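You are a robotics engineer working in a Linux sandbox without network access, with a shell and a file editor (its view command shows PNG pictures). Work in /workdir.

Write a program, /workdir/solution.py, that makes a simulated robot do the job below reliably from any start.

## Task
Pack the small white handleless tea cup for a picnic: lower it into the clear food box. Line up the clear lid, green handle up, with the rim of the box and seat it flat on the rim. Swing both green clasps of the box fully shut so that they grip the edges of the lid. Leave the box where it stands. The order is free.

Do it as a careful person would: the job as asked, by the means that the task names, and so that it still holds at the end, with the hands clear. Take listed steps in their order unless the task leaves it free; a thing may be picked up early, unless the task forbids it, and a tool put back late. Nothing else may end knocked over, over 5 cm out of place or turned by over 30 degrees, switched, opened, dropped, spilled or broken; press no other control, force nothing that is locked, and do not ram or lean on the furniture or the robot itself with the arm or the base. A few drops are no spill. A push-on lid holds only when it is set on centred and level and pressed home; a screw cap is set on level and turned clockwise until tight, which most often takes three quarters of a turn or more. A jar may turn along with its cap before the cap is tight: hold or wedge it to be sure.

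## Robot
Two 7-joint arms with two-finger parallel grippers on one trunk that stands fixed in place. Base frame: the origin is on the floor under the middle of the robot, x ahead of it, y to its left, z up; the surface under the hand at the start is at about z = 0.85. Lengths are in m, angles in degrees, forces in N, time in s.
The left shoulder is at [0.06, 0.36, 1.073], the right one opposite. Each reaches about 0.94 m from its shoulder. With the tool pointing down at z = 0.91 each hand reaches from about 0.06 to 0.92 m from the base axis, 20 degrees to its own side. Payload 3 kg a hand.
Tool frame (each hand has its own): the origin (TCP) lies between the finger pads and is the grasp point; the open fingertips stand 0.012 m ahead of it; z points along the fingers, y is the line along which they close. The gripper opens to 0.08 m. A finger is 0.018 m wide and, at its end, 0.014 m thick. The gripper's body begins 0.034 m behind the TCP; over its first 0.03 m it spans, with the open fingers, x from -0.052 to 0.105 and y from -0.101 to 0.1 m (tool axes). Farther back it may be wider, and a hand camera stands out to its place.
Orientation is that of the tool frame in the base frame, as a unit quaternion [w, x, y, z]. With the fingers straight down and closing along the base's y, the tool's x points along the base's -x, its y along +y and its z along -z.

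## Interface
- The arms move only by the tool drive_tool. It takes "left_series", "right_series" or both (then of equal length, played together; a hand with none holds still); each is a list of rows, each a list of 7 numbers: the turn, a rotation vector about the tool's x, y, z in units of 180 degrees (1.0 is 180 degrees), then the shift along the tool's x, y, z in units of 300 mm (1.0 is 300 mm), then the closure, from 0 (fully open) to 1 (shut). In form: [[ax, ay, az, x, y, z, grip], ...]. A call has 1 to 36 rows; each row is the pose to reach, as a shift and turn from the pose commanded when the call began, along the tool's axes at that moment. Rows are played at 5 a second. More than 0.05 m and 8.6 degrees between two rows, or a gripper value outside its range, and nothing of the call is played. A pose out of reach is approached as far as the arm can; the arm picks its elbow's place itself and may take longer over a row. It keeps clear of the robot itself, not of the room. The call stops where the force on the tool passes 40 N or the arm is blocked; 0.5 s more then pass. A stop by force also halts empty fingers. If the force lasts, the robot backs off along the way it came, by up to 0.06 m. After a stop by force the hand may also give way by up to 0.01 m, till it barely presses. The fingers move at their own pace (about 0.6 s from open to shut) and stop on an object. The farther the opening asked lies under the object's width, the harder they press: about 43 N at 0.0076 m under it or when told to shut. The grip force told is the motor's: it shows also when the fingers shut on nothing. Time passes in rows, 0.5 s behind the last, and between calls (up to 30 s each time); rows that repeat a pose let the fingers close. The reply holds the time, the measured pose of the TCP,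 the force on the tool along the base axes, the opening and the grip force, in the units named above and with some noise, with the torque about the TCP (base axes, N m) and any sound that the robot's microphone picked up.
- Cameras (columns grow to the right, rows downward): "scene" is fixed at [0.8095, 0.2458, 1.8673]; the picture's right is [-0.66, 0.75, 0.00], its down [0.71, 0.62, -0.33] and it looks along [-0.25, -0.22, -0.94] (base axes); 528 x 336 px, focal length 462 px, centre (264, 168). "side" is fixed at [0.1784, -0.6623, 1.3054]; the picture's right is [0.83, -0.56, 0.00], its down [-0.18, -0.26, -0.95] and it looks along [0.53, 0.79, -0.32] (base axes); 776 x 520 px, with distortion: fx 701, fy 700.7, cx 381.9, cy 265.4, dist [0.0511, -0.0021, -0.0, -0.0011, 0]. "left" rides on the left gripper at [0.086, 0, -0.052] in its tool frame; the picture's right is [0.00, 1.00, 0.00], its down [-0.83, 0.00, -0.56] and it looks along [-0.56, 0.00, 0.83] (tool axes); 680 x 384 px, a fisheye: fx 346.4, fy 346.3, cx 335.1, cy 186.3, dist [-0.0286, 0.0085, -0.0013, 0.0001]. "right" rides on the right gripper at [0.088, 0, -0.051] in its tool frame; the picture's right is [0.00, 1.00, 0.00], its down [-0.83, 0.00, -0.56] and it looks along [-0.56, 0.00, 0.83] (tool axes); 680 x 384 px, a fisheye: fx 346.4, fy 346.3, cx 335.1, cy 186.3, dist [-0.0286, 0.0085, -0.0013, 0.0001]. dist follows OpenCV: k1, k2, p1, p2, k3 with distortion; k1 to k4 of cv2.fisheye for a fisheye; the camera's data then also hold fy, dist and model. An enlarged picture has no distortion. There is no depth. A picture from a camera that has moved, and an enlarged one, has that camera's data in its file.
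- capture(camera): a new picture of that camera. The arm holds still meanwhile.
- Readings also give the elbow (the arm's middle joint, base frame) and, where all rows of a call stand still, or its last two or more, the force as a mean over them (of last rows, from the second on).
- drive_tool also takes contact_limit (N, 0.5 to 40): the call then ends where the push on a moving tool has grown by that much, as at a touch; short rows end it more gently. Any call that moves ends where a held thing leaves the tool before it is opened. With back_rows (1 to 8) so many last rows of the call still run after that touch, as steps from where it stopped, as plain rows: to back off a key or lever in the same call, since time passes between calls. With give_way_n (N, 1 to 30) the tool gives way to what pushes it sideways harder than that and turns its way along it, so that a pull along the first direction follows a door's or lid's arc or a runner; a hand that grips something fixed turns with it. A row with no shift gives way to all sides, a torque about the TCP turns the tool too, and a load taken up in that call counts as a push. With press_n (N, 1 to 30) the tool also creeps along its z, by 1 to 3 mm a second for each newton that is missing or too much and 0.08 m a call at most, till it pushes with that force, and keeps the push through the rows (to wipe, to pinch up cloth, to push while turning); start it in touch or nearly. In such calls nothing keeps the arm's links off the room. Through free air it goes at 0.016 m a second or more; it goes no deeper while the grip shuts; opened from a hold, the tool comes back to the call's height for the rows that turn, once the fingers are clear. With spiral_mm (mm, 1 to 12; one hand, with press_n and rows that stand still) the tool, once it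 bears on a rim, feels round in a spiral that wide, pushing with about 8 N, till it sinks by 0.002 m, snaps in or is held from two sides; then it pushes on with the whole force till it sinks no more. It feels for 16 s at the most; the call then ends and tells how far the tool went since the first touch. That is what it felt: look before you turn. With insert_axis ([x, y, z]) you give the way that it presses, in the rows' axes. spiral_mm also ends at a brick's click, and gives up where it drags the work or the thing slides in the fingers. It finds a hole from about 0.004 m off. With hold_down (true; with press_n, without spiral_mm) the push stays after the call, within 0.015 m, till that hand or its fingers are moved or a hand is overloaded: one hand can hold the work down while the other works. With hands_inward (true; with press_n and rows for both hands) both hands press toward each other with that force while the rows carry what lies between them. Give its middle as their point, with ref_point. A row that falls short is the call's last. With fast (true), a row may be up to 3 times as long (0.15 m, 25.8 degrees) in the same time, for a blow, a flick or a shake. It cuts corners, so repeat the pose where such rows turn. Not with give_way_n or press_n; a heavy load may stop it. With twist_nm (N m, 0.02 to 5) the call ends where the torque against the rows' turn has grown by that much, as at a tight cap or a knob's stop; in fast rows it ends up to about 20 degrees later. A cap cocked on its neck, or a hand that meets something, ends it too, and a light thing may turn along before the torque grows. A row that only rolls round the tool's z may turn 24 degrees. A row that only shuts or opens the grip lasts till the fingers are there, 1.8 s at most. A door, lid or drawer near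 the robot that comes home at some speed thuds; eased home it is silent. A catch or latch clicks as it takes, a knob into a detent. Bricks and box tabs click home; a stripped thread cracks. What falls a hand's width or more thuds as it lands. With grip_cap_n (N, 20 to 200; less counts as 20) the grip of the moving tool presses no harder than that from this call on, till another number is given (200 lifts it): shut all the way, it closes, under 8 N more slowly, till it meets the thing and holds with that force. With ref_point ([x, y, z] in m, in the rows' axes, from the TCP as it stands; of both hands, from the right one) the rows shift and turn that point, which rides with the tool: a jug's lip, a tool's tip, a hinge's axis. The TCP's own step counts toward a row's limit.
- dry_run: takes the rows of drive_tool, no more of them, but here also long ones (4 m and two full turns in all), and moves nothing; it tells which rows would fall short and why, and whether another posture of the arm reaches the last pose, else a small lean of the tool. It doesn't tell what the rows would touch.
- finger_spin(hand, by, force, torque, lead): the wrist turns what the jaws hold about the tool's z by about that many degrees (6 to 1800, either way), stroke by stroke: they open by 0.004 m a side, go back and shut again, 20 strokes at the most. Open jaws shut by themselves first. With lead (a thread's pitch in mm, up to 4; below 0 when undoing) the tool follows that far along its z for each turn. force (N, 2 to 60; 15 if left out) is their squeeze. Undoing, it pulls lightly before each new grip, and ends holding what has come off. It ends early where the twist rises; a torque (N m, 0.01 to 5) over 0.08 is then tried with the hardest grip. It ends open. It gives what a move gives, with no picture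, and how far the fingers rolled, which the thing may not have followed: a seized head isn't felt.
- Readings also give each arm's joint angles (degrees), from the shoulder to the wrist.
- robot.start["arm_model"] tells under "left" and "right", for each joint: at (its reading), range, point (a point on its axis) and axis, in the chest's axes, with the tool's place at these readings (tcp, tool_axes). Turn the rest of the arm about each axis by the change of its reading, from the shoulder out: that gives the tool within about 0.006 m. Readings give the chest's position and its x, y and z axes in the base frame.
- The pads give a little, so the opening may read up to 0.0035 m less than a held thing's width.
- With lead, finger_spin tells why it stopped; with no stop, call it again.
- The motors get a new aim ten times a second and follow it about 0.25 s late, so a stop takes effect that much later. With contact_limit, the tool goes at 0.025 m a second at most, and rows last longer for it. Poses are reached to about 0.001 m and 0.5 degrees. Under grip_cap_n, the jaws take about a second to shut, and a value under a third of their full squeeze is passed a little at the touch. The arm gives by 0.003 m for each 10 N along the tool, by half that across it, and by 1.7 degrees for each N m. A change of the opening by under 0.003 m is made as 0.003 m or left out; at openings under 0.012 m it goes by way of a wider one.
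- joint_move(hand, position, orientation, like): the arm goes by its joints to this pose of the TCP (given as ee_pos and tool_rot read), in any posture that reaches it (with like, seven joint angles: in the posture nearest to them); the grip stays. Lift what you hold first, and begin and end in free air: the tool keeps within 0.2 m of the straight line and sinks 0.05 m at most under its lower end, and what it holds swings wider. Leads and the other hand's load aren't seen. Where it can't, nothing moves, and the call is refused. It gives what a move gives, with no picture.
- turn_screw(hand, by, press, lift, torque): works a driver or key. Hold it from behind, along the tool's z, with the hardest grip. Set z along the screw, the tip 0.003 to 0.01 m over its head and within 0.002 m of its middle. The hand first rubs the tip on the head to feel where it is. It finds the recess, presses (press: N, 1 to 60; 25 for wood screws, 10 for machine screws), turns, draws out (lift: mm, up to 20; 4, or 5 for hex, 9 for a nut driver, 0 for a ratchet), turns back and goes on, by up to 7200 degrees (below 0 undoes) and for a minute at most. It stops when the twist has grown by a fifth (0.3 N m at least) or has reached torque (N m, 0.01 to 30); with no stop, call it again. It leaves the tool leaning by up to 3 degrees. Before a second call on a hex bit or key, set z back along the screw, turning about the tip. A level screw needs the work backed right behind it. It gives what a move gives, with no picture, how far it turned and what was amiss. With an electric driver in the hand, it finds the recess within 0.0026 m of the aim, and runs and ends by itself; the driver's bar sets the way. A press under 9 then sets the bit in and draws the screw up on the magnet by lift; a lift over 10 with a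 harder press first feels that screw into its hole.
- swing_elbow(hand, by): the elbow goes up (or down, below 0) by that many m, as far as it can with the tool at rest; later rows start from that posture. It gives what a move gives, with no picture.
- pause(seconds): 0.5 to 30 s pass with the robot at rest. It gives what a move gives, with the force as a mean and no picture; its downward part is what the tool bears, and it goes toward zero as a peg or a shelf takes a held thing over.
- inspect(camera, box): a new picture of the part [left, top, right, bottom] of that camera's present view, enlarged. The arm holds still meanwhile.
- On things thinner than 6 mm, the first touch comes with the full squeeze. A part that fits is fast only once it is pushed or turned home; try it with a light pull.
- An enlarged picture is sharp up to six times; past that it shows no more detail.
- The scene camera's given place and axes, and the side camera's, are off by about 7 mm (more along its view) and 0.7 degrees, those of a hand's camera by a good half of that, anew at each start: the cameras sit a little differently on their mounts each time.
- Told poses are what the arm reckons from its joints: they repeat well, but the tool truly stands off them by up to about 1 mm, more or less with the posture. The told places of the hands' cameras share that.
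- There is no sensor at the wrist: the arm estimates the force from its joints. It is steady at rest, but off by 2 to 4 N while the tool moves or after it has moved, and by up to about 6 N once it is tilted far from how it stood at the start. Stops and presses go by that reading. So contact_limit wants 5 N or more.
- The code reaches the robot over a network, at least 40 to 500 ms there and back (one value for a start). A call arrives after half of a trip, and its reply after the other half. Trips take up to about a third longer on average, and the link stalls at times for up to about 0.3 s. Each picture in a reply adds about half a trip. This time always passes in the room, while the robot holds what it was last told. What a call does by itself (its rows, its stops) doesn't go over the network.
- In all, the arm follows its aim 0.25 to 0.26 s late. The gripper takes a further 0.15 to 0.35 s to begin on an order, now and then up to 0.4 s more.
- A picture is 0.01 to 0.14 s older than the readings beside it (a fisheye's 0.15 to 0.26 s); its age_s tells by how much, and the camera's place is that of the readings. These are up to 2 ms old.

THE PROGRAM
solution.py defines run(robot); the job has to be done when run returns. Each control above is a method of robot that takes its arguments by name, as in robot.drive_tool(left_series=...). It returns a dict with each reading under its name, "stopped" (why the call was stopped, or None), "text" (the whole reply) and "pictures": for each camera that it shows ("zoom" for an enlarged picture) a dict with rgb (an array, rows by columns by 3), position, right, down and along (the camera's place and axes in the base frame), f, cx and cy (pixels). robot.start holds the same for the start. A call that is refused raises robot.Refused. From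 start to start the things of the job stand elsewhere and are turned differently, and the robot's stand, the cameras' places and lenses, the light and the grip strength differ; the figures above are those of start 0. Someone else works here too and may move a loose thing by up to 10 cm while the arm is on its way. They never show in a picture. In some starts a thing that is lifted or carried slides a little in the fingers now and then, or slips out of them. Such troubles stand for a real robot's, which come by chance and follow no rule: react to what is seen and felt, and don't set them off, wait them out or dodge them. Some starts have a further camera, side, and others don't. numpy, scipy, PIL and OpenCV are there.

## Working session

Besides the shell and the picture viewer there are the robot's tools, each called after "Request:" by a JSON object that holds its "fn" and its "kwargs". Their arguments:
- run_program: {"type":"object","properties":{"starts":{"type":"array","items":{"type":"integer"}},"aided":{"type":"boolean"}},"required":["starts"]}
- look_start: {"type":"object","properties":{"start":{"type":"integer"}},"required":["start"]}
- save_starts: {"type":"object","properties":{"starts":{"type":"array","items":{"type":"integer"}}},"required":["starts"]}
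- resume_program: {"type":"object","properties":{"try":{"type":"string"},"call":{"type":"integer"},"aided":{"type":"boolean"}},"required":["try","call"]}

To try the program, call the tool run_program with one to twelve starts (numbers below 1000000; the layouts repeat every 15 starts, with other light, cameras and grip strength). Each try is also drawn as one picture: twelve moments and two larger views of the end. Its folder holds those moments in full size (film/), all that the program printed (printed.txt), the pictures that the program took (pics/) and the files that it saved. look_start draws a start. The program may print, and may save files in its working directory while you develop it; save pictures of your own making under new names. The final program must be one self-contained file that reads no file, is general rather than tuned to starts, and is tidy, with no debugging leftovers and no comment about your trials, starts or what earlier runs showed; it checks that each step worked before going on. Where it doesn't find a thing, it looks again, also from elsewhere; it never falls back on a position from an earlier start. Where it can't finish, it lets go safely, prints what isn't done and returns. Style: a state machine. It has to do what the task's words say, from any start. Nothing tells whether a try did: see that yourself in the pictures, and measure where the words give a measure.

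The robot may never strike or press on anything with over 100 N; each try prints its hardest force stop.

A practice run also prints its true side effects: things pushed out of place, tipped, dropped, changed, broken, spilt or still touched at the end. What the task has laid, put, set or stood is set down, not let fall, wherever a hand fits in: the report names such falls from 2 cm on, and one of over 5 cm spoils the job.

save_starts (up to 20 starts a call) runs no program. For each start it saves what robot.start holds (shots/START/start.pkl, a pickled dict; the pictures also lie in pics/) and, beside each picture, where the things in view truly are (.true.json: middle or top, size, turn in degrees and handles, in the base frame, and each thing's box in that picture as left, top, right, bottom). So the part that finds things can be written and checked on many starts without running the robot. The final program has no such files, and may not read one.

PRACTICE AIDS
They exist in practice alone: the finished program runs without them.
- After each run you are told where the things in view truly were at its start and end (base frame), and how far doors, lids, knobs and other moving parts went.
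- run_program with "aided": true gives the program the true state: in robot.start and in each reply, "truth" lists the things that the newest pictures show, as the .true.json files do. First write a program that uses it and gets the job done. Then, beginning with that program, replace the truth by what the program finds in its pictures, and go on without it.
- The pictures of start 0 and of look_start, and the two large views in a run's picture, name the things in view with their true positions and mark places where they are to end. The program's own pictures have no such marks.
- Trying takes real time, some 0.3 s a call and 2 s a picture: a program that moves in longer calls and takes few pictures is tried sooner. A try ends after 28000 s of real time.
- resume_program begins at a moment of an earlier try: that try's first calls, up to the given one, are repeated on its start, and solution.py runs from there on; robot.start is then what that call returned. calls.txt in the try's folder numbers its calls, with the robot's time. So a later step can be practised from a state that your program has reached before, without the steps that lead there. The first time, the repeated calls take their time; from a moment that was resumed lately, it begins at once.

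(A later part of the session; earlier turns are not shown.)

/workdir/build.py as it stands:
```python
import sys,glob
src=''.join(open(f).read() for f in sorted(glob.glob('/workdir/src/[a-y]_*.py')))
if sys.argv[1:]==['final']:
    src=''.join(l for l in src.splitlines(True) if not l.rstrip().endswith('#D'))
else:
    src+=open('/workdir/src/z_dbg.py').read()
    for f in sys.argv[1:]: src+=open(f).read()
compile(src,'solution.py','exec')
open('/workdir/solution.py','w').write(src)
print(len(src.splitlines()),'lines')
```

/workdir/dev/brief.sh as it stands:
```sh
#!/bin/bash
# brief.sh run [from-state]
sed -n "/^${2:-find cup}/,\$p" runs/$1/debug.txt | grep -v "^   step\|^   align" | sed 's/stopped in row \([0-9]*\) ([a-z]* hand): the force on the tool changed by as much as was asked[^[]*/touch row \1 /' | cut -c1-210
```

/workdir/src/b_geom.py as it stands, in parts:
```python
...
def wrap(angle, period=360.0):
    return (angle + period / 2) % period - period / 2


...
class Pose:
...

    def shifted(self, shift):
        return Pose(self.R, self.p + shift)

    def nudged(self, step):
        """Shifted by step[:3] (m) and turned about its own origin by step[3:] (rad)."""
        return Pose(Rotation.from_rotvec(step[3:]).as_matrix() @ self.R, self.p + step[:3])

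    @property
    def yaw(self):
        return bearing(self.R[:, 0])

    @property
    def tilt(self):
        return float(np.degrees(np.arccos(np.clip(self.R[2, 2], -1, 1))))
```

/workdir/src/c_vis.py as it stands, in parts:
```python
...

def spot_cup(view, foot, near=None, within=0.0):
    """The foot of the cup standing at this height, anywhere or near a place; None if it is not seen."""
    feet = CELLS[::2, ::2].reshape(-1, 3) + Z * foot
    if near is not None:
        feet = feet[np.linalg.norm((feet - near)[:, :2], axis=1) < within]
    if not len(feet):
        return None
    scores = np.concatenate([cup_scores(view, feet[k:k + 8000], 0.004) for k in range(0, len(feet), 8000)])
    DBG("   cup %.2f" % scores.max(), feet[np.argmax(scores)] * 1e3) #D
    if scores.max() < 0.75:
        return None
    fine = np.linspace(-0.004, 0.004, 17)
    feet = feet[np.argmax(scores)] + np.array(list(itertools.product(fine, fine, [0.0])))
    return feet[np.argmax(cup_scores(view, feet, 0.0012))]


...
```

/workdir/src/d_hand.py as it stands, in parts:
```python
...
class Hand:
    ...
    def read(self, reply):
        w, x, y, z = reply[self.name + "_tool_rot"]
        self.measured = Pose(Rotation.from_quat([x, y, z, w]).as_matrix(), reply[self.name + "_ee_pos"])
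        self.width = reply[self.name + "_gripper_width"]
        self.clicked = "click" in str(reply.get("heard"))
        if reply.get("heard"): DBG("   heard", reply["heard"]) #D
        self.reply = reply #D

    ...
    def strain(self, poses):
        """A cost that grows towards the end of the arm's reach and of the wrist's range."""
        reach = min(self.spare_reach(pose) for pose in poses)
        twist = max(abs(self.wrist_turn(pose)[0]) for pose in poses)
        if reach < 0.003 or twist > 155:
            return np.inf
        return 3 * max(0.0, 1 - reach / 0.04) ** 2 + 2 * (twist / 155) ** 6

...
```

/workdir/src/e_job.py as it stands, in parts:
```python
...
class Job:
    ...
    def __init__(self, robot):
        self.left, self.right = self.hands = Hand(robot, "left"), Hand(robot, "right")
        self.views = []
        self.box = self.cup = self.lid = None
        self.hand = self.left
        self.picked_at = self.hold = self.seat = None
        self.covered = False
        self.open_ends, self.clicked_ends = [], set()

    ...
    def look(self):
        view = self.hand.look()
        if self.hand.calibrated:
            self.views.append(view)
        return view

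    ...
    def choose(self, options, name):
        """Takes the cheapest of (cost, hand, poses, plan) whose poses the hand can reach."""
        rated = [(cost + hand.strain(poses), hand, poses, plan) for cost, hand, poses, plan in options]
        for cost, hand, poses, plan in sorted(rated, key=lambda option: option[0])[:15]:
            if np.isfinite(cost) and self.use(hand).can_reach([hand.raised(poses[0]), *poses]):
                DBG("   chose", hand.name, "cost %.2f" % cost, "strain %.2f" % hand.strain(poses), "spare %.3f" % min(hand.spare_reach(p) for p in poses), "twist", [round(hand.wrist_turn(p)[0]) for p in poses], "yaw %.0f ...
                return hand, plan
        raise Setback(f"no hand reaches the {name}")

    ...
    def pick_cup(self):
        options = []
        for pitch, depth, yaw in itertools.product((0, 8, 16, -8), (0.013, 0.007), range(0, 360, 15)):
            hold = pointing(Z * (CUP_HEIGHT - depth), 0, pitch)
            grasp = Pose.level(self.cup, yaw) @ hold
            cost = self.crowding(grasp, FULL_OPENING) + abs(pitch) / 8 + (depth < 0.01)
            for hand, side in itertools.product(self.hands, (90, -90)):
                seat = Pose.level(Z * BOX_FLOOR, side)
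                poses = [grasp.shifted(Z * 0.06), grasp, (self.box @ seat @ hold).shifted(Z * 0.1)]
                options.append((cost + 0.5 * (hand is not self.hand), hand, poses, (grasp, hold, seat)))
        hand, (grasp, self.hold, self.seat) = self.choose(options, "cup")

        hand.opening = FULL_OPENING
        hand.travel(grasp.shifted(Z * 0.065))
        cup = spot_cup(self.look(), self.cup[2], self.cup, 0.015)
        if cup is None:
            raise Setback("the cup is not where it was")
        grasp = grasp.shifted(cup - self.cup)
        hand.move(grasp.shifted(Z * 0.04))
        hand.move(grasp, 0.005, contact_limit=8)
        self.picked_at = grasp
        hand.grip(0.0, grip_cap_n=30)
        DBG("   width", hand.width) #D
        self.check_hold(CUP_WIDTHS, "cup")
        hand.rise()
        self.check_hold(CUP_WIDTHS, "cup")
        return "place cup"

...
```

```bash
cd /workdir && python3 - <<'EOF'
p='src/c_vis.py'; s=open(p).read()
s=s.replace('def spot_cup(view, foot, near=None, within=0.0):','def spot_cup(view, foot, near=None, within=0.0, least=0.75):')
s=s.replace('if scores.max() < 0.75:','if scores.max() < least:')
open(p,'w').write(s)
p='src/e_job.py'; s=open(p).read()
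s=s.replace('spot_cup(self.look(), self.cup[2], self.cup, 0.015)','spot_cup(self.look(), self.cup[2], self.cup, 0.015, least=0.5)')
s=s.replace('''        self.views = []
        self.box =''','''        self.views, self.tried = [], []
        self.box =''')
s=s.replace('''        """Takes the cheapest of (cost, hand, poses, plan) whose poses the hand can reach."""
        rated = [(cost + hand.strain(poses), hand, poses, plan) for cost, hand, poses, plan in options]
''','''        """Takes the cheapest of (cost, hand, poses, plan) in reach; one that was tried before costs more."""
        rated = [(cost + hand.strain(poses) + sum(poses[0].resembles(pose) for pose in self.tried), hand, poses, plan)
                 for cost, hand, poses, plan in options]
''')
s=s.replace('''                return hand, plan
''','''                self.tried.append(poses[0])
                return hand, plan
''')
open(p,'w').write(s)
p='src/b_geom.py'; s=open(p).read()
s=s.replace('''    @property
    def yaw(self):''','''    def resembles(self, other):
        return np.linalg.norm(self.p - other.p) < 0.03 and abs(wrap(self.yaw - other.yaw)) < 40

    @property
    def yaw(self):''')
open(p,'w').write(s)
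EOF
python3 build.py
cat > dev/sum.py <<'EOF'
import sys,glob,re,os
for d in sorted(sum((glob.glob(f'/workdir/runs/{p}_*') for p in sys.argv[1:]),[])):
    t=open(d+'/debug.txt').read() if os.path.exists(d+'/debug.txt') else ''
    q={}
    st=None
    for l in t.splitlines():
        if not l.startswith(' '): st=' '.join(l.split()[:-1])
        m=re.match(r'   fit (\w+) q ([\d.]+)',l)
        if m: q.setdefault(m[1],[]).append(float(m[2]))
    land=re.findall(r'landed \w+ (\[[^\]]*\]) yaw (\S+)',t)
    print(os.path.basename(d),'minq',{k:min(v) for k,v in q.items()},'cup',re.findall(r'   cup ([\d.]+)',t)[:6],'cal',re.findall(r'calib \w+ .* q ([\d.]+)',t))
    print('    land',[' '.join(a.split())+' '+b for a,b in land],'strokes',t.count('at clasp'),'clicks',t.count('heard click'),'clasp',re.findall(r'   clasp ([\d.]+) ([\d.]+)',t)[-2:], 'SHORT' if 'SHORT' in t else '')
    pr=[l for l in open(d+'/printed.txt').read().splitlines() if not l.startswith('The cup is packed')]
    if pr: print('    !!',pr[:6])
EOF
python3 dev/sum.py 026
```

```text
977 lines
026_start14 minq {'box': 0.44, 'lid': 0.57, 'covered': 0.58} cup ['1.45', '1.29', '1.16'] cal ['0.66', '0.59']
    land ['[-0.6 0.2 3.3] -0.18', '[-0.1 -0.7 0.6] -0.12'] strokes 2 clicks 2 clasp [('4.0', '0.93'), ('4.0', '0.93')] SHORT
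026_start15 minq {'box': 0.49, 'lid': 0.51, 'covered': 0.58} cup ['1.43', '1.47', '1.16'] cal ['0.79', '0.75']
    land ['[ 0.7 -0.2 0.2] 0.06'] strokes 2 clicks 2 clasp [('4.0', '0.94'), ('2.0', '0.95')] 
026_start16 minq {'box': 0.52, 'lid': 0.55, 'covered': 0.64} cup ['1.30', '1.15', '0.99'] cal ['0.79', '0.64']
    land ['[-0.2 -0.3 -0.9] 0.05'] strokes 2 clicks 2 clasp [('6.0', '0.94'), ('2.0', '0.94')] 
026_start17 minq {'box': 0.69} cup ['1.50', '0.72', '1.49', '0.68', '1.50', '0.73'] cal ['0.79', '0.71']
    land [] strokes 0 clicks 0 clasp [] 
    !! ['pick cup: the cup is not where it was', 'pick cup: the cup is not where it was', 'pick cup: the cup is not where it was', 'pick cup: the cup is not where it was', 'pick cup: the cup is not where it was', 'pick cup: the cup is not where it was']
026_start18 minq {'box': 0.5, 'lid': 0.63, 'covered': 0.54} cup ['1.12', '1.14', '1.16'] cal ['0.74', '0.75']
    land ['[ 0.7 -0.4 -0.4] 0.11'] strokes 2 clicks 2 clasp [('6.0', '0.94'), ('2.0', '0.93')] 
026_start20 minq {'box': 0.52, 'lid': 0.62, 'covered': 0.64} cup ['1.30', '1.25', '1.03'] cal ['0.80', '0.70']
    land ['[-0. -0.5 0.5] 0.19'] strokes 2 clicks 2 clasp [('6.0', '0.92'), ('2.0', '0.94')] 
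026_start21 minq {'box': 0.48, 'lid': 0.65, 'covered': 0.59} cup ['1.49', '1.28', '1.02'] cal ['0.65', '0.55']
    land ['[ 0.2 -0.2 0.7] -0.19'] strokes 2 clicks 2 clasp [('4.0', '0.94'), ('4.0', '0.93')] 
026_start23 minq {'box': 0.48, 'lid': 0.64, 'covered': 0.5} cup ['1.42', '1.49', '1.01'] cal ['0.81', '0.75']
    land ['[0.5 0. 0.4] -0.06'] strokes 2 clicks 2 clasp [('4.0', '0.93'), ('6.0', '0.94')] 
026_start24 minq {'box': 0.52, 'lid': 0.41, 'covered': 0.6} cup ['1.49', '1.33', '1.25'] cal ['0.64', '0.60']
    land ['[ 0.2 -0.1 -0.3] 0.27'] strokes 2 clicks 2 clasp [('4.0', '0.94'), ('4.0', '0.93')] 
026_start25 minq {'box': 0.45, 'lid': 0.58, 'covered': 0.65} cup ['1.42', '1.29', '1.25'] cal ['0.79', '0.62']
    land ['[ 0.3 -0. 0.1] -0.15'] strokes 2 clicks 2 clasp [('4.0', '0.93'), ('6.0', '0.95')] 
026_start26 minq {'box': 0.51, 'lid': 0.6, 'covered': 0.6} cup ['1.16', '1.30', '1.31'] cal ['0.80', '0.68']
    land ['[ 0.1 -0.6 -0.1] -0.09'] strokes 2 clicks 2 clasp [('6.0', '0.93'), ('2.0', '0.93')] 
026_start29 minq {'box': 0.48, 'lid': 0.48, 'covered': 0.58} cup ['1.34', '1.40', '1.20'] cal ['0.69', '0.66']
    land ['[ 0. -0.7 -0.1] -0.35'] strokes 2 clicks 2 clasp [('6.0', '0.93'), ('2.0', '0.93')] 
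```

Request:
{"fn": "run_program", "kwargs": {"starts": [17,27,28,30,31,32,33,34,35,36,37,38], "aided": true}}

```text
start 17: the program ran to its end; ended at 218 s after 131 calls; force stops 0; side effects: none; picture: runs/027_start17/film.png
truly, at the start (base frame, m): small tea cup middle [0.58, 0.189, 0.885], turned 139.0 degrees; clear food box middle [0.603, 0.021, 0.891], turned -163.0 degrees; clear box lid middle [0.669, -0.186, 0.869], turned -171.0 degrees; clear box top [0.603, 0.021, 0.933], turned -163.0 degrees; green box clasp middle [0.633, -0.077, 0.913], turned to 100.0 degrees (shut 0.0, open 150.0); green box clasp middle [0.573, 0.119, 0.913], turned to 100.0 degrees (shut 0.0, open 150.0)
truly, at the end (base frame, m): small tea cup middle [0.602, 0.023, 0.889], turned 95.0 degrees; clear food box middle [0.603, 0.022, 0.891], turned -163.0 degrees; clear box lid middle [0.603, 0.022, 0.947], turned -163.0 degrees; clear box top [0.603, 0.022, 0.933], turned -163.0 degrees; green box clasp middle [0.628, -0.061, 0.932], turned to -0.0 degrees (shut 0.0, open 150.0); green box clasp middle [0.578, 0.104, 0.932], turned to 0.1 degrees (shut 0.0, open 150.0)
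truly, parts that move: green box clasp turns from 0 (shut) to 150 (open) degrees: 100 at the start, 100 to 100 on the way, 100 at the end; green box clasp turns from 0 (shut) to 150 (open) degrees: 100 at the start, 100 to 100 on the way, 100 at the end; top drawer unit drawer slides from 0 (shut) to 663 (open) mm: 0 at the start, 0 to 0 on the way, 0 at the end; second drawer unit drawer slides from 0 (shut) to 663 (open) mm: 0 at the start, 0 to 0 on the way, 0 at the end; green box clasp turns from 0 (shut) to 150 (open) degrees: 100 at the start, 0.1 to 100 on the way, 0.1 at the end; green box clasp turns from 0 (shut) to 150 (open) degrees: 58.7 at the start, 58.7 to 58.7 on the way, 58.7 at the end; green box clasp turns from 0 (shut) to 150 (open) degrees: 100.1 at the start, 100.1 to 100.1 on the way, 100.1 at the end; green box clasp turns from 0 (shut) to 150 (open) degrees: 12.7 at the start, 6.5 to 12.7 on the way, 6.5 at the end
The cup is packed, the lid is seated and both clasps are shut.

start 27: the program ran to its end; ended at 254 s after 147 calls; force stops 0; side effects: none; picture: runs/027_start27/film.png
truly, at the start (base frame, m): small tea cup middle [0.742, 0.242, 0.885], turned 96.0 degrees; clear food box middle [0.65, -0.01, 0.891], turned 114.0 degrees; clear box lid middle [0.683, -0.209, 0.869], turned 180.0 degrees; clear box top [0.65, -0.01, 0.933], turned 114.0 degrees; green box clasp middle [0.556, -0.051, 0.913], turned to 100.0 degrees (shut 0.0, open 150.0); green box clasp middle [0.744, 0.031, 0.913], turned to 100.0 degrees (shut 0.0, open 150.0); mug middle [0.86, 0.23, 0.897], turned 110.0 degrees
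truly, at the end (base frame, m): small tea cup middle [0.65, -0.007, 0.889], turned -2.0 degrees; clear food box middle [0.651, -0.01, 0.891], turned 113.0 degrees; clear box lid middle [0.651, -0.01, 0.947], turned 113.0 degrees; clear box top [0.651, -0.01, 0.933], turned 113.0 degrees; green box clasp middle [0.571, -0.044, 0.932], turned to 0.1 degrees (shut 0.0, open 150.0); green box clasp middle [0.73, 0.025, 0.932], turned to 0.0 degrees (shut 0.0, open 150.0)
truly, parts that move: green box clasp turns from 0 (shut) to 150 (open) degrees: 100 at the start, 100 to 100.1 on the way, 100.1 at the end; green box clasp turns from 0 (shut) to 150 (open) degrees: 100 at the start, 100 to 100 on the way, 100 at the end; top drawer unit drawer slides from 0 (shut) to 663 (open) mm: 0 at the start, 0 to 0 on the way, 0 at the end; second drawer unit drawer slides from 0 (shut) to 663 (open) mm: 0 at the start, 0 to 0 on the way, 0 at the end; green box clasp turns from 0 (shut) to 150 (open) degrees: 100 at the start, 100 to 100 on the way, 100 at the end; green box clasp turns from 0 (shut) to 150 (open) degrees: 100.1 at the start, 0 to 100.1 on the way, 0 at the end; green box clasp turns from 0 (shut) to 150 (open) degrees: 100.1 at the start, 100.1 to 100.1 on the way, 100.1 at the end; green box clasp turns from 0 (shut) to 150 (open) degrees: 62.2 at the start, 62.2 to 62.2 on the way, 62.2 at the end
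pick lid: the lid is not where it was
The cup is packed, the lid is seated and both clasps are shut.

start 28: the program ran to its end; ended at 246 s after 149 calls; force stops 0; side effects: none; picture: runs/027_start28/film.png
truly, at the start (base frame, m): small tea cup middle [0.601, 0.332, 0.885], turned -130.0 degrees; clear food box middle [0.611, 0.042, 0.891], turned 116.0 degrees; clear box lid middle [0.629, -0.252, 0.869], turned -136.0 degrees; clear box top [0.611, 0.042, 0.933], turned 116.0 degrees; green box clasp middle [0.519, -0.003, 0.913], turned to 100.0 degrees (shut 0.0, open 150.0); green box clasp middle [0.703, 0.087, 0.913], turned to 100.0 degrees (shut 0.0, open 150.0); mug middle [0.86, 0.18, 0.897], turned 110.0 degrees; plastic board middle [0.87, 0.43, 0.855], turned -88.0 degrees
truly, at the end (base frame, m): small tea cup middle [0.613, 0.043, 0.889], turned -179.0 degrees; clear food box middle [0.612, 0.043, 0.891], turned 116.0 degrees; clear box lid middle [0.613, 0.043, 0.947], turned 116.0 degrees; clear box top [0.612, 0.043, 0.933], turned 116.0 degrees; green box clasp middle [0.535, 0.005, 0.932], turned to -0.0 degrees (shut 0.0, open 150.0); green box clasp middle [0.69, 0.081, 0.932], turned to 0.0 degrees (shut 0.0, open 150.0)
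truly, parts that move: green box clasp turns from 0 (shut) to 150 (open) degrees: 100 at the start, 100 to 100.1 on the way, 100.1 at the end; green box clasp turns from 0 (shut) to 150 (open) degrees: 100 at the start, 100 to 100.1 on the way, 100.1 at the end; top drawer unit drawer slides from 0 (shut) to 663 (open) mm: 0 at the start, 0 to 0 on the way, 0 at the end; second drawer unit drawer slides from 0 (shut) to 663 (open) mm: 0 at the start, 0 to 0 on the way, 0 at the end; green box clasp turns from 0 (shut) to 150 (open) degrees: 100.1 at the start, 100.1 to 100.1 on the way, 100.1 at the end; green box clasp turns from 0 (shut) to 150 (open) degrees: 58.7 at the start, 0.1 to 58.7 on the way, 0.1 at the end; green box clasp turns from 0 (shut) to 150 (open) degrees: 58.2 at the start, 58.2 to 58.2 on the way, 58.2 at the end; green box clasp turns from 0 (shut) to 150 (open) degrees: 0 at the start, 0 to 0 on the way, 0 at the end
pick lid: the lid is not where it was
The cup is packed, the lid is seated and both clasps are shut.

start 30: the program ran to its end; ended at 239 s after 142 calls; force stops 0; side effects: none; picture: runs/027_start30/film.png
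truly, at the start (base frame, m): small tea cup middle [0.676, 0.275, 0.885], turned 34.0 degrees; clear food box middle [0.642, 0.108, 0.891], turned 165.0 degrees; clear box lid middle [0.685, -0.167, 0.869], turned -177.0 degrees; clear box top [0.642, 0.108, 0.933], turned 165.0 degrees; green box clasp middle [0.615, 0.009, 0.913], turned to 100.0 degrees (shut 0.0, open 150.0); green box clasp middle [0.669, 0.207, 0.913], turned to 100.0 degrees (shut 0.0, open 150.0)
truly, at the end (base frame, m): small tea cup middle [0.642, 0.108, 0.889], turned 28.0 degrees; clear food box middle [0.642, 0.108, 0.891], turned 165.0 degrees; clear box lid middle [0.642, 0.108, 0.947], turned 165.0 degrees; clear box top [0.642, 0.108, 0.933], turned 165.0 degrees; green box clasp middle [0.62, 0.024, 0.932], turned to 0.1 degrees (shut 0.0, open 150.0); green box clasp middle [0.664, 0.191, 0.932], turned to 0.0 degrees (shut 0.0, open 150.0)
truly, parts that move: green box clasp turns from 0 (shut) to 150 (open) degrees: 100 at the start, 60.8 to 100 on the way, 60.8 at the end; green box clasp turns from 0 (shut) to 150 (open) degrees: 100 at the start, 100 to 100 on the way, 100 at the end; top drawer unit drawer slides from 0 (shut) to 663 (open) mm: 0 at the start, 0 to 0 on the way, 0 at the end; kettle switch turns from 0 (shut) to 14 (open) degrees: 0 at the start, 0 to 0 on the way, 0 at the end; second drawer unit drawer slides from 0 (shut) to 663 (open) mm: 0 at the start, 0 to 0 on the way, 0 at the end; green box clasp turns from 0 (shut) to 150 (open) degrees: 100 at the start, -0 to 100.1 on the way, 0 at the end; green box clasp turns from 0 (shut) to 150 (open) degrees: 100 at the start, 0.1 to 100 on the way, 0.1 at the end; green box clasp turns from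 0 (shut) to 150 (open) degrees: 100.1 at the start, 100.1 to 100.1 on the way, 100.1 at the end
pick cup: the cup is not where it was
The cup is packed, the lid is seated and both clasps are shut.

start 31: the program ran to its end; ended at 211 s after 139 calls; force stops 0; side effects: none; picture: runs/027_start31/film.png
truly, at the start (base frame, m): small tea cup middle [0.574, 0.367, 0.885], turned -90.0 degrees; clear food box middle [0.561, 0.079, 0.891], turned 179.0 degrees; clear box lid middle [0.572, -0.207, 0.869], turned -11.0 degrees; clear box top [0.561, 0.079, 0.933], turned 179.0 degrees; green box clasp middle [0.559, -0.024, 0.913], turned to 100.0 degrees (shut 0.0, open 150.0); green box clasp middle [0.563, 0.182, 0.913], turned to 100.0 degrees (shut 0.0, open 150.0); lunch plate middle [0.9, 0.03, 0.862], turned -90.0 degrees; mug middle [0.86, 0.23, 0.897], turned 110.0 degrees
truly, at the end (base frame, m): small tea cup middle [0.561, 0.076, 0.889], turned -87.0 degrees; clear food box middle [0.561, 0.077, 0.891], turned 178.0 degrees; clear box lid middle [0.561, 0.077, 0.947], turned -2.0 degrees; clear box top [0.561, 0.077, 0.933], turned 178.0 degrees; green box clasp middle [0.558, -0.01, 0.932], turned to 0.1 degrees (shut 0.0, open 150.0); green box clasp middle [0.564, 0.163, 0.932], turned to -0.0 degrees (shut 0.0, open 150.0)
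truly, parts that move: green box clasp turns from 0 (shut) to 150 (open) degrees: 100 at the start, 100 to 100 on the way, 100 at the end; green box clasp turns from 0 (shut) to 150 (open) degrees: 100 at the start, 100 to 100 on the way, 100 at the end; top drawer unit drawer slides from 0 (shut) to 663 (open) mm: 0 at the start, 0 to 0 on the way, 0 at the end; second drawer unit drawer slides from 0 (shut) to 663 (open) mm: 0 at the start, 0 to 0 on the way, 0 at the end; green box clasp turns from 0 (shut) to 150 (open) degrees: 100.1 at the start, 100.1 to 100.1 on the way, 100.1 at the end; green box clasp turns from 0 (shut) to 150 (open) degrees: 56 at the start, 8.2 to 56 on the way, 8.2 at the end; green box clasp turns from 0 (shut) to 150 (open) degrees: -0 at the start, -0 to -0 on the way, -0 at the end; green box clasp turns from 0 (shut) to 150 (open) degrees: 54.8 at the start, 0.1 to 54.8 on the way, 0.1 at the end
pick cup: the cup is not where it was
The cup is packed, the lid is seated and both clasps are shut.

start 32: the program ran to its end; ended at 198 s after 125 calls; force stops 0; side effects: none; picture: runs/027_start32/film.png
truly, at the start (base frame, m): small tea cup middle [0.58, 0.189, 0.885], turned 139.0 degrees; clear food box middle [0.603, 0.021, 0.891], turned -163.0 degrees; clear box lid middle [0.669, -0.186, 0.869], turned -171.0 degrees; clear box top [0.603, 0.021, 0.933], turned -163.0 degrees; green box clasp middle [0.633, -0.077, 0.913], turned to 100.0 degrees (shut 0.0, open 150.0); green box clasp middle [0.573, 0.119, 0.913], turned to 100.0 degrees (shut 0.0, open 150.0); plastic board middle [0.87, 0.38, 0.855], turned -88.0 degrees; mug middle [0.86, 0.13, 0.897], turned 110.0 degrees
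truly, at the end (base frame, m): small tea cup middle [0.604, 0.018, 0.889], turned 94.0 degrees; clear food box middle [0.603, 0.019, 0.891], turned -163.0 degrees; clear box lid middle [0.603, 0.019, 0.947], turned -163.0 degrees; clear box top [0.603, 0.019, 0.933], turned -163.0 degrees; green box clasp middle [0.628, -0.063, 0.932], turned to 0.0 degrees (shut 0.0, open 150.0); green box clasp middle [0.578, 0.102, 0.932], turned to -0.0 degrees (shut 0.0, open 150.0)
truly, parts that move: green box clasp turns from 0 (shut) to 150 (open) degrees: 100 at the start, 100 to 100 on the way, 100 at the end; green box clasp turns from 0 (shut) to 150 (open) degrees: 100 at the start, 100 to 100 on the way, 100 at the end; top drawer unit drawer slides from 0 (shut) to 663 (open) mm: 0 at the start, 0 to 0 on the way, 0 at the end; second drawer unit drawer slides from 0 (shut) to 663 (open) mm: 0 at the start, 0 to 0 on the way, 0 at the end; green box clasp turns from 0 (shut) to 150 (open) degrees: 100 at the start, 100 to 100 on the way, 100 at the end; green box clasp turns from 0 (shut) to 150 (open) degrees: 54.6 at the start, 0.1 to 54.6 on the way, 0.1 at the end; green box clasp turns from 0 (shut) to 150 (open) degrees: 100.1 at the start, 100.1 to 100.1 on the way, 100.1 at the end; green box clasp turns from 0 (shut) to 150 (open) degrees: 100.1 at the start, 100.1 to 100.1 on the way, 100.1 at the end
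The cup is packed, the lid is seated and both clasps are shut.

start 33: the program ran to its end; ended at 244 s after 136 calls; force stops 0; side effects: none; picture: runs/027_start33/film.png
truly, at the start (base frame, m): small tea cup middle [0.591, 0.328, 0.885], turned 176.0 degrees; clear food box middle [0.621, 0.183, 0.891], turned 161.0 degrees; clear box lid middle [0.616, -0.102, 0.869], turned -106.0 degrees; clear box top [0.621, 0.183, 0.933], turned 161.0 degrees; green box clasp middle [0.587, 0.086, 0.913], turned to 100.0 degrees (shut 0.0, open 150.0); green box clasp middle [0.655, 0.28, 0.913], turned to 100.0 degrees (shut 0.0, open 150.0)
truly, at the end (base frame, m): small tea cup middle [0.621, 0.183, 0.889], turned -173.0 degrees; clear food box middle [0.622, 0.183, 0.891], turned 161.0 degrees; clear box lid middle [0.621, 0.183, 0.947], turned 161.0 degrees; clear box top [0.622, 0.183, 0.933], turned 161.0 degrees; green box clasp middle [0.594, 0.101, 0.932], turned to 0.1 degrees (shut 0.0, open 150.0); green box clasp middle [0.649, 0.265, 0.932], turned to -0.0 degrees (shut 0.0, open 150.0)
truly, parts that move: green box clasp turns from 0 (shut) to 150 (open) degrees: 100 at the start, 100 to 100.1 on the way, 100.1 at the end; green box clasp turns from 0 (shut) to 150 (open) degrees: 100 at the start, 100 to 100.1 on the way, 100.1 at the end; top drawer unit drawer slides from 0 (shut) to 663 (open) mm: 0 at the start, 0 to 0 on the way, 0 at the end; second drawer unit drawer slides from 0 (shut) to 663 (open) mm: 0 at the start, 0 to 0 on the way, 0 at the end; green box clasp turns from 0 (shut) to 150 (open) degrees: 100.1 at the start, 100.1 to 100.1 on the way, 100.1 at the end; green box clasp turns from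 0 (shut) to 150 (open) degrees: 54.7 at the start, -0 to 54.7 on the way, -0 at the end; green box clasp turns from 0 (shut) to 150 (open) degrees: 56.1 at the start, 0.1 to 56.1 on the way, 0.1 at the end; green box clasp turns from 0 (shut) to 150 (open) degrees: -0 at the start, -0 to -0 on the way, -0 at the end
The cup is packed, the lid is seated and both clasps are shut.

start 34: the program ran to its end; ended at 228 s after 147 calls; force stops 0; side effects: none; picture: runs/027_start34/film.png
truly, at the start (base frame, m): small tea cup middle [0.635, 0.311, 0.885], turned 112.0 degrees; clear food box middle [0.632, 0.18, 0.891], turned 87.0 degrees; clear box lid middle [0.563, -0.075, 0.869], turned 140.0 degrees; clear box top [0.632, 0.18, 0.933], turned 87.0 degrees; green box clasp middle [0.53, 0.185, 0.913], turned to 100.0 degrees (shut 0.0, open 150.0); green box clasp middle [0.735, 0.175, 0.913], turned to 100.0 degrees (shut 0.0, open 150.0); lunch plate middle [0.85, -0.02, 0.862], turned -90.0 degrees; mug middle [0.81, 0.18, 0.897], turned 110.0 degrees
truly, at the end (base frame, m): small tea cup middle [0.63, 0.181, 0.889], turned -12.0 degrees; clear food box middle [0.63, 0.18, 0.891], turned 87.0 degrees; clear box lid middle [0.63, 0.18, 0.947], turned -93.0 degrees; clear box top [0.63, 0.18, 0.933], turned 87.0 degrees; green box clasp middle [0.544, 0.184, 0.932], turned to -0.0 degrees (shut 0.0, open 150.0); green box clasp middle [0.716, 0.176, 0.932], turned to -0.0 degrees (shut 0.0, open 150.0)
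truly, parts that move: green box clasp turns from 0 (shut) to 150 (open) degrees: 100 at the start, 100 to 100.1 on the way, 100.1 at the end; green box clasp turns from 0 (shut) to 150 (open) degrees: 100 at the start, 100 to 100.1 on the way, 100.1 at the end; top drawer unit drawer slides from 0 (shut) to 663 (open) mm: 0 at the start, 0 to 0 on the way, 0 at the end; kettle switch turns from 0 (shut) to 14 (open) degrees: 0 at the start, 0 to 0 on the way, 0 at the end; second drawer unit drawer slides from 0 (shut) to 663 (open) mm: 0 at the start, 0 to 0 on the way, 0 at the end; green box clasp turns from 0 (shut) to 150 (open) degrees: 100.1 at the start, 100.1 to 100.1 on the way, 100.1 at the end; green box clasp turns from 0 (shut) to 150 (open) degrees: 57.1 at the start, 5.2 to 57.1 on the way, 5.2 at the end; green box clasp turns from 0 (shut) to 150 (open) degrees: 100.1 at the start, 100.1 to 100.1 on the way, 100.1 at the end
The cup is packed, the lid is seated and both clasps are shut.

start 35: the program ran to its end; ended at 236 s after 134 calls; force stops 0; side effects: none; picture: runs/027_start35/film.png
truly, at the start (base frame, m): small tea cup middle [0.73, 0.152, 0.885], turned -30.0 degrees; clear food box middle [0.616, -0.002, 0.891], turned 179.0 degrees; clear box lid middle [0.59, -0.241, 0.869], turned 38.0 degrees; clear box top [0.616, -0.002, 0.933], turned 179.0 degrees; green box clasp middle [0.614, -0.105, 0.913], turned to 100.0 degrees (shut 0.0, open 150.0); green box clasp middle [0.618, 0.101, 0.913], turned to 100.0 degrees (shut 0.0, open 150.0); mug middle [0.86, 0.13, 0.897], turned 110.0 degrees
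truly, at the end (base frame, m): small tea cup middle [0.614, -0.003, 0.889], turned 119.0 degrees; clear food box middle [0.616, -0.002, 0.891], turned 179.0 degrees; clear box lid middle [0.617, -0.002, 0.947], turned -1.0 degrees; clear box top [0.616, -0.002, 0.933], turned 179.0 degrees; green box clasp middle [0.615, -0.089, 0.932], turned to -0.0 degrees (shut 0.0, open 150.0); green box clasp middle [0.618, 0.084, 0.932], turned to 0.0 degrees (shut 0.0, open 150.0)
truly, parts that move: green box clasp turns from 0 (shut) to 150 (open) degrees: 100 at the start, 100 to 100.1 on the way, 100.1 at the end; green box clasp turns from 0 (shut) to 150 (open) degrees: 100 at the start, 0 to 100.1 on the way, 0 at the end; top drawer unit drawer slides from 0 (shut) to 663 (open) mm: 0 at the start, 0 to 0 on the way, 0 at the end; second drawer unit drawer slides from 0 (shut) to 663 (open) mm: 0 at the start, 0 to 0 on the way, 0 at the end; green box clasp turns from 0 (shut) to 150 (open) degrees: 100.1 at the start, 100.1 to 100.1 on the way, 100.1 at the end; green box clasp turns from 0 (shut) to 150 (open) degrees: 54.7 at the start, 0.1 to 54.7 on the way, 0.1 at the end; green box clasp turns from 0 (shut) to 150 (open) degrees: 56.6 at the start, -0 to 56.6 on the way, -0 at the end
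The cup is packed, the lid is seated and both clasps are shut.

start 36: the program ran to its end; ended at 201 s after 132 calls; force stops 0; side effects: none; picture: runs/027_start36/film.png
truly, at the start (base frame, m): small tea cup middle [0.531, 0.29, 0.885], turned -38.0 degrees; clear food box middle [0.616, 0.077, 0.891], turned -140.0 degrees; clear box lid middle [0.526, -0.147, 0.869], turned -3.0 degrees; clear box top [0.616, 0.077, 0.933], turned -140.0 degrees; green box clasp middle [0.682, -0.002, 0.913], turned to 100.0 degrees (shut 0.0, open 150.0); green box clasp middle [0.55, 0.155, 0.913], turned to 100.0 degrees (shut 0.0, open 150.0); lunch plate middle [0.85, -0.02, 0.862], turned -90.0 degrees; mug middle [0.81, 0.18, 0.897], turned 110.0 degrees
truly, at the end (base frame, m): small tea cup middle [0.615, 0.079, 0.889], turned -179.0 degrees; clear food box middle [0.615, 0.078, 0.891], turned -141.0 degrees; clear box lid middle [0.615, 0.078, 0.947], turned 39.0 degrees; clear box top [0.615, 0.078, 0.933], turned -141.0 degrees; green box clasp middle [0.67, 0.011, 0.932], turned to -0.0 degrees (shut 0.0, open 150.0); green box clasp middle [0.56, 0.144, 0.932], turned to 0.0 degrees (shut 0.0, open 150.0)
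truly, parts that move: green box clasp turns from 0 (shut) to 150 (open) degrees: 100 at the start, 100 to 100.1 on the way, 100.1 at the end; green box clasp turns from 0 (shut) to 150 (open) degrees: 100 at the start, 100 to 100.1 on the way, 100.1 at the end; top drawer unit drawer slides from 0 (shut) to 663 (open) mm: 0 at the start, 0 to 0 on the way, 0 at the end; right pot cupboard door turns from 0 (shut) to 108 (open) degrees: 0 at the start, 0 to 0 on the way, 0 at the end; second drawer unit drawer slides from 0 (shut) to 663 (open) mm: 0 at the start, 0 to 0 on the way, 0 at the end; green box clasp turns from 0 (shut) to 150 (open) degrees: 58.4 at the start, -0 to 58.4 on the way, -0 at the end; green box clasp turns from 0 (shut) to 150 (open) degrees: 100.1 at the start, 100.1 to 100.1 on the way, 100.1 at the end; green box clasp turns from 0 (shut) to 150 (open) degrees: 100.1 at the start, 100.1 to 100.1 on the way, 100.1 at the end
The cup is packed, the lid is seated and both clasps are shut.

start 37: the program ran to its end; ended at 268 s after 146 calls; force stops 0; side effects: none; picture: runs/027_start37/film.png
truly, at the start (base frame, m): small tea cup middle [0.581, 0.355, 0.885], turned 96.0 degrees; clear food box middle [0.648, 0.207, 0.891], turned 97.0 degrees; clear box lid middle [0.636, -0.186, 0.869], turned -19.0 degrees; clear box top [0.648, 0.207, 0.933], turned 97.0 degrees; green box clasp middle [0.546, 0.194, 0.913], turned to 100.0 degrees (shut 0.0, open 150.0); green box clasp middle [0.75, 0.22, 0.913], turned to 100.0 degrees (shut 0.0, open 150.0)
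truly, at the end (base frame, m): small tea cup middle [0.646, 0.205, 0.889], turned 6.0 degrees; clear food box middle [0.645, 0.207, 0.891], turned 97.0 degrees; clear box lid middle [0.645, 0.207, 0.947], turned 97.0 degrees; clear box top [0.645, 0.207, 0.933], turned 97.0 degrees; green box clasp middle [0.559, 0.196, 0.932], turned to 0.1 degrees (shut 0.0, open 150.0); green box clasp middle [0.731, 0.218, 0.932], turned to 0.0 degrees (shut 0.0, open 150.0)
truly, parts that move: green box clasp turns from 0 (shut) to 150 (open) degrees: 100 at the start, 100 to 100.1 on the way, 100.1 at the end; green box clasp turns from 0 (shut) to 150 (open) degrees: 100 at the start, 100 to 100.1 on the way, 100.1 at the end; top drawer unit drawer slides from 0 (shut) to 663 (open) mm: 0 at the start, 0 to 0 on the way, 0 at the end; right pot cupboard door turns from 0 (shut) to 108 (open) degrees: 0 at the start, 0 to 0 on the way, 0 at the end; second drawer unit drawer slides from 0 (shut) to 663 (open) mm: 0 at the start, 0 to 0 on the way, 0 at the end; green box clasp turns from 0 (shut) to 150 (open) degrees: 100.1 at the start, 100.1 to 100.1 on the way, 100.1 at the end; green box clasp turns from 0 (shut) to 150 (open) degrees: 65.6 at the start, 65.6 to 65.6 on the way, 65.6 at the end; green box clasp turns from 0 (shut) to 150 (open) degrees: 100.1 at the start, 100.1 to 100.1 on the way, 100.1 at the end
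pick cup: what was held has slipped out of the fingers
The cup is packed, the lid is seated and both clasps are shut.

start 38: the program ran to its end; ended at 240 s after 128 calls; force stops 0; side effects: none; picture: runs/027_start38/film.png
truly, at the start (base frame, m): small tea cup middle [0.591, 0.225, 0.885], turned 143.0 degrees; clear food box middle [0.555, 0.062, 0.891], turned -110.0 degrees; clear box lid middle [0.618, -0.209, 0.869], turned -136.0 degrees; clear box top [0.555, 0.062, 0.933], turned -110.0 degrees; green box clasp middle [0.652, 0.027, 0.913], turned to 100.0 degrees (shut 0.0, open 150.0); green box clasp middle [0.459, 0.097, 0.913], turned to 100.0 degrees (shut 0.0, open 150.0); mug middle [0.81, 0.13, 0.897], turned 110.0 degrees; plastic board middle [0.82, 0.38, 0.855], turned -88.0 degrees; lunch plate middle [0.85, -0.07, 0.862], turned -90.0 degrees
truly, at the end (base frame, m): small tea cup middle [0.556, 0.062, 0.889], turned 33.0 degrees; clear food box middle [0.557, 0.062, 0.891], turned -110.0 degrees; clear box lid middle [0.557, 0.061, 0.947], turned -110.0 degrees; clear box top [0.557, 0.062, 0.933], turned -110.0 degrees; green box clasp middle [0.637, 0.032, 0.932], turned to 0.0 degrees (shut 0.0, open 150.0); green box clasp middle [0.476, 0.092, 0.932], turned to 0.1 degrees (shut 0.0, open 150.0)
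truly, parts that move: green box clasp turns from 0 (shut) to 150 (open) degrees: 100 at the start, 100 to 100.1 on the way, 100.1 at the end; green box clasp turns from 0 (shut) to 150 (open) degrees: 100 at the start, 100 to 100.1 on the way, 100.1 at the end; top drawer unit drawer slides from 0 (shut) to 663 (open) mm: 0 at the start, 0 to 0 on the way, 0 at the end; second drawer unit drawer slides from 0 (shut) to 663 (open) mm: 0 at the start, 0 to 0 on the way, 0 at the end; green box clasp turns from 0 (shut) to 150 (open) degrees: 57.7 at the start, 0.1 to 57.7 on the way, 0.1 at the end; green box clasp turns from 0 (shut) to 150 (open) degrees: 100.1 at the start, 100.1 to 100.1 on the way, 100.1 at the end; green box clasp turns from 0 (shut) to 150 (open) degrees: 0 at the start, 0 to 0 on the way, 0 at the end; green box clasp turns from 0 (shut) to 150 (open) degrees: 65.1 at the start, 0.1 to 65.1 on the way, 0.1 at the end
The cup is packed, the lid is seated and both clasps are shut.
```

```bash
cd /workdir; python3 dev/sum.py 027; grep -h -B2 -A1 SHORT runs/02[67]_*/debug.txt | cut -c1-330; for s in 27 28; do echo == $s; dev/brief.sh 027_start$s "find lid" | head -16; done; for s in 30 31 37; do echo == $s; dev/brief.sh 027_start$s "find cup" | head -16; done
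```

```text
027_start17 minq {'box': 0.43, 'lid': 0.47, 'covered': 0.41} cup ['1.49', '0.70', '1.22'] cal ['0.79', '0.71']
    land ['[-0.4 -0.3 -0.4] 0.13'] strokes 2 clicks 2 clasp [('2.0', '0.94'), ('6.0', '0.94')] 
027_start27 minq {'box': 0.48, 'lid': 0.09, 'covered': 0.59} cup ['1.38', '1.19', '1.16'] cal ['0.76', '0.67']
    land ['[ 0.6 0.6 -0.1] -0.13'] strokes 2 clicks 2 clasp [('4.0', '0.94'), ('4.0', '0.93')] 
    !! ['pick lid: the lid is not where it was']
027_start28 minq {'box': 0.48, 'lid': 0.12, 'covered': 0.13} cup ['1.18', '1.21', '1.22'] cal ['0.80', '0.60']
    land ['[ 0.6 0.3 -0.3] -0.22'] strokes 2 clicks 2 clasp [('10.0', '0.88'), ('4.0', '0.91')] 
    !! ['pick lid: the lid is not where it was']
027_start30 minq {'box': 0.51, 'lid': 0.39, 'covered': 0.59} cup ['1.04', '0.10', '1.19', '0.90', '0.99'] cal ['0.79', '0.74']
    land ['[-0. 0.6 -0.1] 0.05'] strokes 2 clicks 2 clasp [('4.0', '0.95'), ('4.0', '0.94')] 
    !! ['pick cup: the cup is not where it was']
027_start31 minq {'box': 0.48, 'lid': 0.44, 'covered': 0.6} cup ['1.38', '0.05', '1.35', '1.19', '0.94'] cal ['0.80', '0.63']
    land ['[-0.1 0.3 -1.2] 0.06'] strokes 2 clicks 2 clasp [('4.0', '0.95'), ('2.0', '0.95')] 
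    !! ['pick cup: the cup is not where it was']
027_start32 minq {'box': 0.43, 'lid': 0.51, 'covered': 0.45} cup ['1.28', '0.65', '1.30'] cal ['0.76', '0.70']
    land ['[0.3 0.3 0. ] -0.24'] strokes 2 clicks 2 clasp [('4.0', '0.94'), ('2.0', '0.93')] 
027_start33 minq {'box': 0.46, 'lid': 0.62, 'covered': 0.54} cup ['1.29', '1.29', '1.12'] cal ['0.73', '0.74']
    land ['[-0.1 -0.5 -2.4] -0.04'] strokes 2 clicks 2 clasp [('4.0', '0.94'), ('4.0', '0.94')] 
027_start34 minq {'box': 0.49, 'lid': 0.58, 'covered': 0.54} cup ['1.28', '0.97', '1.10'] cal ['0.78', '0.55']
    land ['[-1. 0.2 5.1] 0.29', '[-0.7 0.2 0.8] 0.05'] strokes 2 clicks 2 clasp [('2.0', '0.93'), ('6.0', '0.93')] 
027_start35 minq {'box': 0.43, 'lid': 0.43, 'covered': 0.64} cup ['1.17', '1.31', '1.08'] cal ['0.79', '0.70']
    land ['[-0.2 -0.1 -0.2] -0.29'] strokes 2 clicks 2 clasp [('4.0', '0.94'), ('2.0', '0.94')] 
027_start36 minq {'box': 0.46, 'lid': 0.63, 'covered': 0.63} cup ['1.47', '1.41', '1.02'] cal ['0.63', '0.57']
    land ['[-0.1 -0.5 -0.3] -0.01'] strokes 2 clicks 2 clasp [('4.0', '0.94'), ('6.0', '0.94')] 
027_start37 minq {'box': 0.52, 'lid': 0.55, 'covered': 0.59} cup ['1.27', '1.19', '1.37', '1.44', '0.85'] cal ['0.69', '0.60']
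    land ['[0.2 0.1 0.1] 0.29'] strokes 2 clicks 2 clasp [('6.0', '0.94'), ('2.0', '0.92')] 
    !! ['pick cup: what was held has slipped out of the fingers']
027_start38 minq {'box': 0.45, 'lid': 0.5, 'covered': 0.56} cup ['1.48', '1.48', '1.17'] cal ['0.83', '0.71']
    land ['[ 0.1 -0.1 -0.4] -0.13'] strokes 2 clicks 2 clasp [('2.0', '0.93'), ('4.0', '0.94')] 
   clasp 100.0 0.95 shut 0.50 open 0.95
shut clasp 170.0
   SHORT [0.2 1.5 3.9]  0.0
right_joint angles: [-42.7, -37.4, 21.6, 131.5, 12.5, 83.9, -26.3]
== 27
find lid 90.7
  look#13 right t 100.2  cup [0.65, -0.007, 0.889] -2.0 0; box [0.65, -0.01, 0.891] 114.0 0; lid [0.683, -0.209, 0.869] 180.0 0; c 100.0; c 100.0;
   spot lid 1.10
   fit lid q 0.59 green 1.00 [ 684.4 -211.3  849.9] yaw 89.30 tilt 0.57 moved [ 4.4 -1.3 -0.2]
pick lid 100.2
   chose right cost 0.00 strain 0.00 spare 0.113 twist [32, 32, -53] yaw 89 lean 1 []
  look#14 right t 108.1  cup [0.65, -0.007, 0.889] -2.0 0; box [0.65, -0.01, 0.891] 114.0 0; lid [0.683, -0.209, 0.869] 180.0 0; c 100.0; c 100.0;
   fit lid q 0.78 green 1.00 [ 682.6 -209.3  849.6] yaw 89.17 tilt 0.39 moved [-1.8  2.  -0.3]
  look#15 right t 113.8  cup [0.65, -0.007, 0.889] -2.0 0; box [0.65, -0.01, 0.891] 114.0 0; lid [0.734, -0.25, 0.869] -177.0 0; c 100.0; c 100.0;
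   fit lid q 0.09 green 0.00 [ 687.7 -214.6  849.7] yaw 89.34 tilt 3.92 moved [ 5.1 -5.3  0.1]
find lid 116.8
  look#16 right t 121.5  cup [0.65, -0.007, 0.889] -2.0 0; box [0.65, -0.01, 0.891] 114.0 0; lid [0.734, -0.25, 0.869] -177.0 0; c 100.0; c 100.0;
   spot lid 1.10
   fit lid q 0.56 green 1.00 [ 734.6 -253.3  849.6] yaw 92.10 tilt 0.16 moved [ 2.1  1.7 -0.6]
pick lid 121.5
   chose right cost 0.00 strain 0.00 spare 0.113 twist [39, 39, -53] yaw 92 lean 0 []
== 28
find lid 83.3
  look#13 right t 92.0  cup [0.611, 0.043, 0.889] -179.0 0; box [0.611, 0.042, 0.891] 116.0 0; lid [0.629, -0.252, 0.869] -136.0 0; c 100.0; c 100.0;
   spot lid 1.10
   fit lid q 0.68 green 1.00 [ 629.4 -251.2  848.9] yaw 134.46 tilt 0.10 moved [ 1.9  1.3 -1. ]
pick lid 92.0
   chose right cost 0.04 strain 0.04 spare 0.118 twist [80, 80, -55] yaw 134 lean 0 []
  look#14 right t 100.3  cup [0.611, 0.043, 0.889] -179.0 0; box [0.611, 0.042, 0.891] 116.0 0; lid [0.629, -0.252, 0.869] -136.0 0; c 100.0; c 100.0;
   fit lid q 0.88 green 1.00 [ 629.1 -251.7  849.6] yaw 134.56 tilt 0.36 moved [-0.2 -0.5  0.7]
  look#15 right t 105.4  cup [0.611, 0.043, 0.889] -179.0 0; box [0.611, 0.042, 0.891] 116.0 0; lid [0.632, -0.34, 0.869] -140.0 0; c 100.0; c 100.0;
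   fit lid q 0.12 green 0.00 [ 625.5 -258.8  842. ] yaw 126.68 tilt 6.83 moved [-3.7 -7.1 -7.6]
find lid 108.0
  look#16 right t 113.4  cup [0.611, 0.043, 0.889] -179.0 0; box [0.611, 0.042, 0.891] 116.0 0; lid [0.632, -0.34, 0.869] -140.0 0; c 100.0; c 100.0;
   spot lid 1.10
   fit lid q 0.68 green 1.00 [ 632.7 -339.8  848.2] yaw 129.97 tilt 0.14 moved [ 0.2  0.2 -1.7]
pick lid 113.4
   chose right cost 0.05 strain 0.05 spare 0.118 twist [84, 84, -55] yaw 130 lean 0 []
== 30
find cup 45.5
  look#9 left t 50.3  cup [0.676, 0.275, 0.885] 34.0 0; box [0.642, 0.108, 0.891] 165.0 0; lid [0.685, -0.167, 0.869] -177.0 0; c 100.0; c 100.0;
   cup 1.04 [675.  270.  849.9]
pick cup 50.3
   chose left cost 2.33 strain 0.13 spare 0.148 twist [98, 98, 53] yaw 45 lean 0 []
  look#10 left t 58.4  cup [0.677, 0.368, 0.885] 43.0 0; box [0.642, 0.108, 0.891] 165.0 0; lid [0.685, -0.167, 0.869] -177.0 0; c 100.0; c 100.0;
   cup 0.10 [680.  285.  849.9]
find cup 60.2
  look#11 left t 64.3  cup [0.677, 0.368, 0.885] 43.0 0; box [0.642, 0.108, 0.891] 165.0 0; lid [0.685, -0.167, 0.869] -177.0 0; c 100.0; c 100.0;
   cup 1.19 [680.  365.  849.9]
pick cup 64.3
   chose left cost 2.09 strain 0.00 spare 0.178 twist [44, 44, 53] yaw 0 lean 8 []
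  look#12 left t 72.3  cup [0.677, 0.368, 0.885] 43.0 0; box [0.642, 0.108, 0.891] 165.0 0; lid [0.685, -0.167, 0.869] -177.0 0; c 100.0; c 100.0;
   cup 0.90 [675.  365.  849.9]
   width 0.0598
place cup 80.2
== 31
find cup 40.4
  look#9 left t 45.0  cup [0.574, 0.367, 0.885] -90.0 0; box [0.561, 0.079, 0.891] 179.0 0; lid [0.572, -0.207, 0.869] -11.0 0; c 100.0; c 100.0;
   cup 1.38 [575.  365.  851.4]
pick cup 45.0
   chose left cost 0.02 strain 0.02 spare 0.206 twist [44, 44, 72] yaw 0 lean 0 []
  look#10 left t 51.9  cup [0.578, 0.284, 0.885] -85.0 0; box [0.561, 0.079, 0.891] 179.0 0; lid [0.572, -0.207, 0.869] -11.0 0; c 100.0; c 100.0;
   cup 0.05 [585.  365.  851.4]
find cup 53.4
  look#11 left t 57.0  cup [0.578, 0.284, 0.885] -85.0 0; box [0.561, 0.079, 0.891] 179.0 0; lid [0.572, -0.207, 0.869] -11.0 0; c 100.0; c 100.0;
   cup 1.35 [580.  280.  851.4]
pick cup 57.0
   chose left cost 0.02 strain 0.02 spare 0.206 twist [54, 54, 72] yaw 0 lean 0 []
  look#12 left t 64.0  cup [0.578, 0.284, 0.885] -85.0 0; box [0.561, 0.079, 0.891] 179.0 0; lid [0.572, -0.207, 0.869] -11.0 0; c 100.0; c 100.0;
   cup 1.19 [580.  285.  851.4]
   width 0.061
place cup 71.2
== 37
find cup 52.4
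  look#9 left t 57.9  cup [0.581, 0.355, 0.885] 96.0 0; box [0.648, 0.207, 0.891] 97.0 0; lid [0.636, -0.186, 0.869] -19.0 0; c 100.0; c 100.0;
   cup 1.27 [580.  355.  849.5]
pick cup 57.9
   chose left cost 0.00 strain 0.00 spare 0.176 twist [1, 1, -23] yaw -45 lean 0 []
  look#10 left t 66.0  cup [0.581, 0.355, 0.885] 96.0 0; box [0.648, 0.207, 0.891] 97.0 0; lid [0.636, -0.186, 0.869] -19.0 0; c 100.0; c 100.0;
   cup 1.19 [580.  355.  849.5]
   width 0.0603
   stop stopped in row 5 (left hand): the held thing left the tool; the commanded pose is now the measured one [579.8 352.7 985. ] [1.6, -1.6, -0.7]
find cup 80.7
  look#11 left t 84.9  cup [0.582, 0.356, 0.885] 89.0 0; box [0.648, 0.207, 0.891] 97.0 0; lid [0.636, -0.186, 0.869] -19.0 0; c 100.0; c 100.0;
   cup 1.37 [580.  355.  849.5]
pick cup 84.9
   chose left cost 0.00 strain 0.00 spare 0.176 twist [45, 45, -23] yaw 0 lean 0 []
  look#12 left t 93.7  cup [0.582, 0.356, 0.885] 89.0 0; box [0.648, 0.207, 0.891] 97.0 0; lid [0.636, -0.186, 0.869] -19.0 0; c 100.0; c 100.0;
   cup 1.44 [580.  355.  849.5]
```

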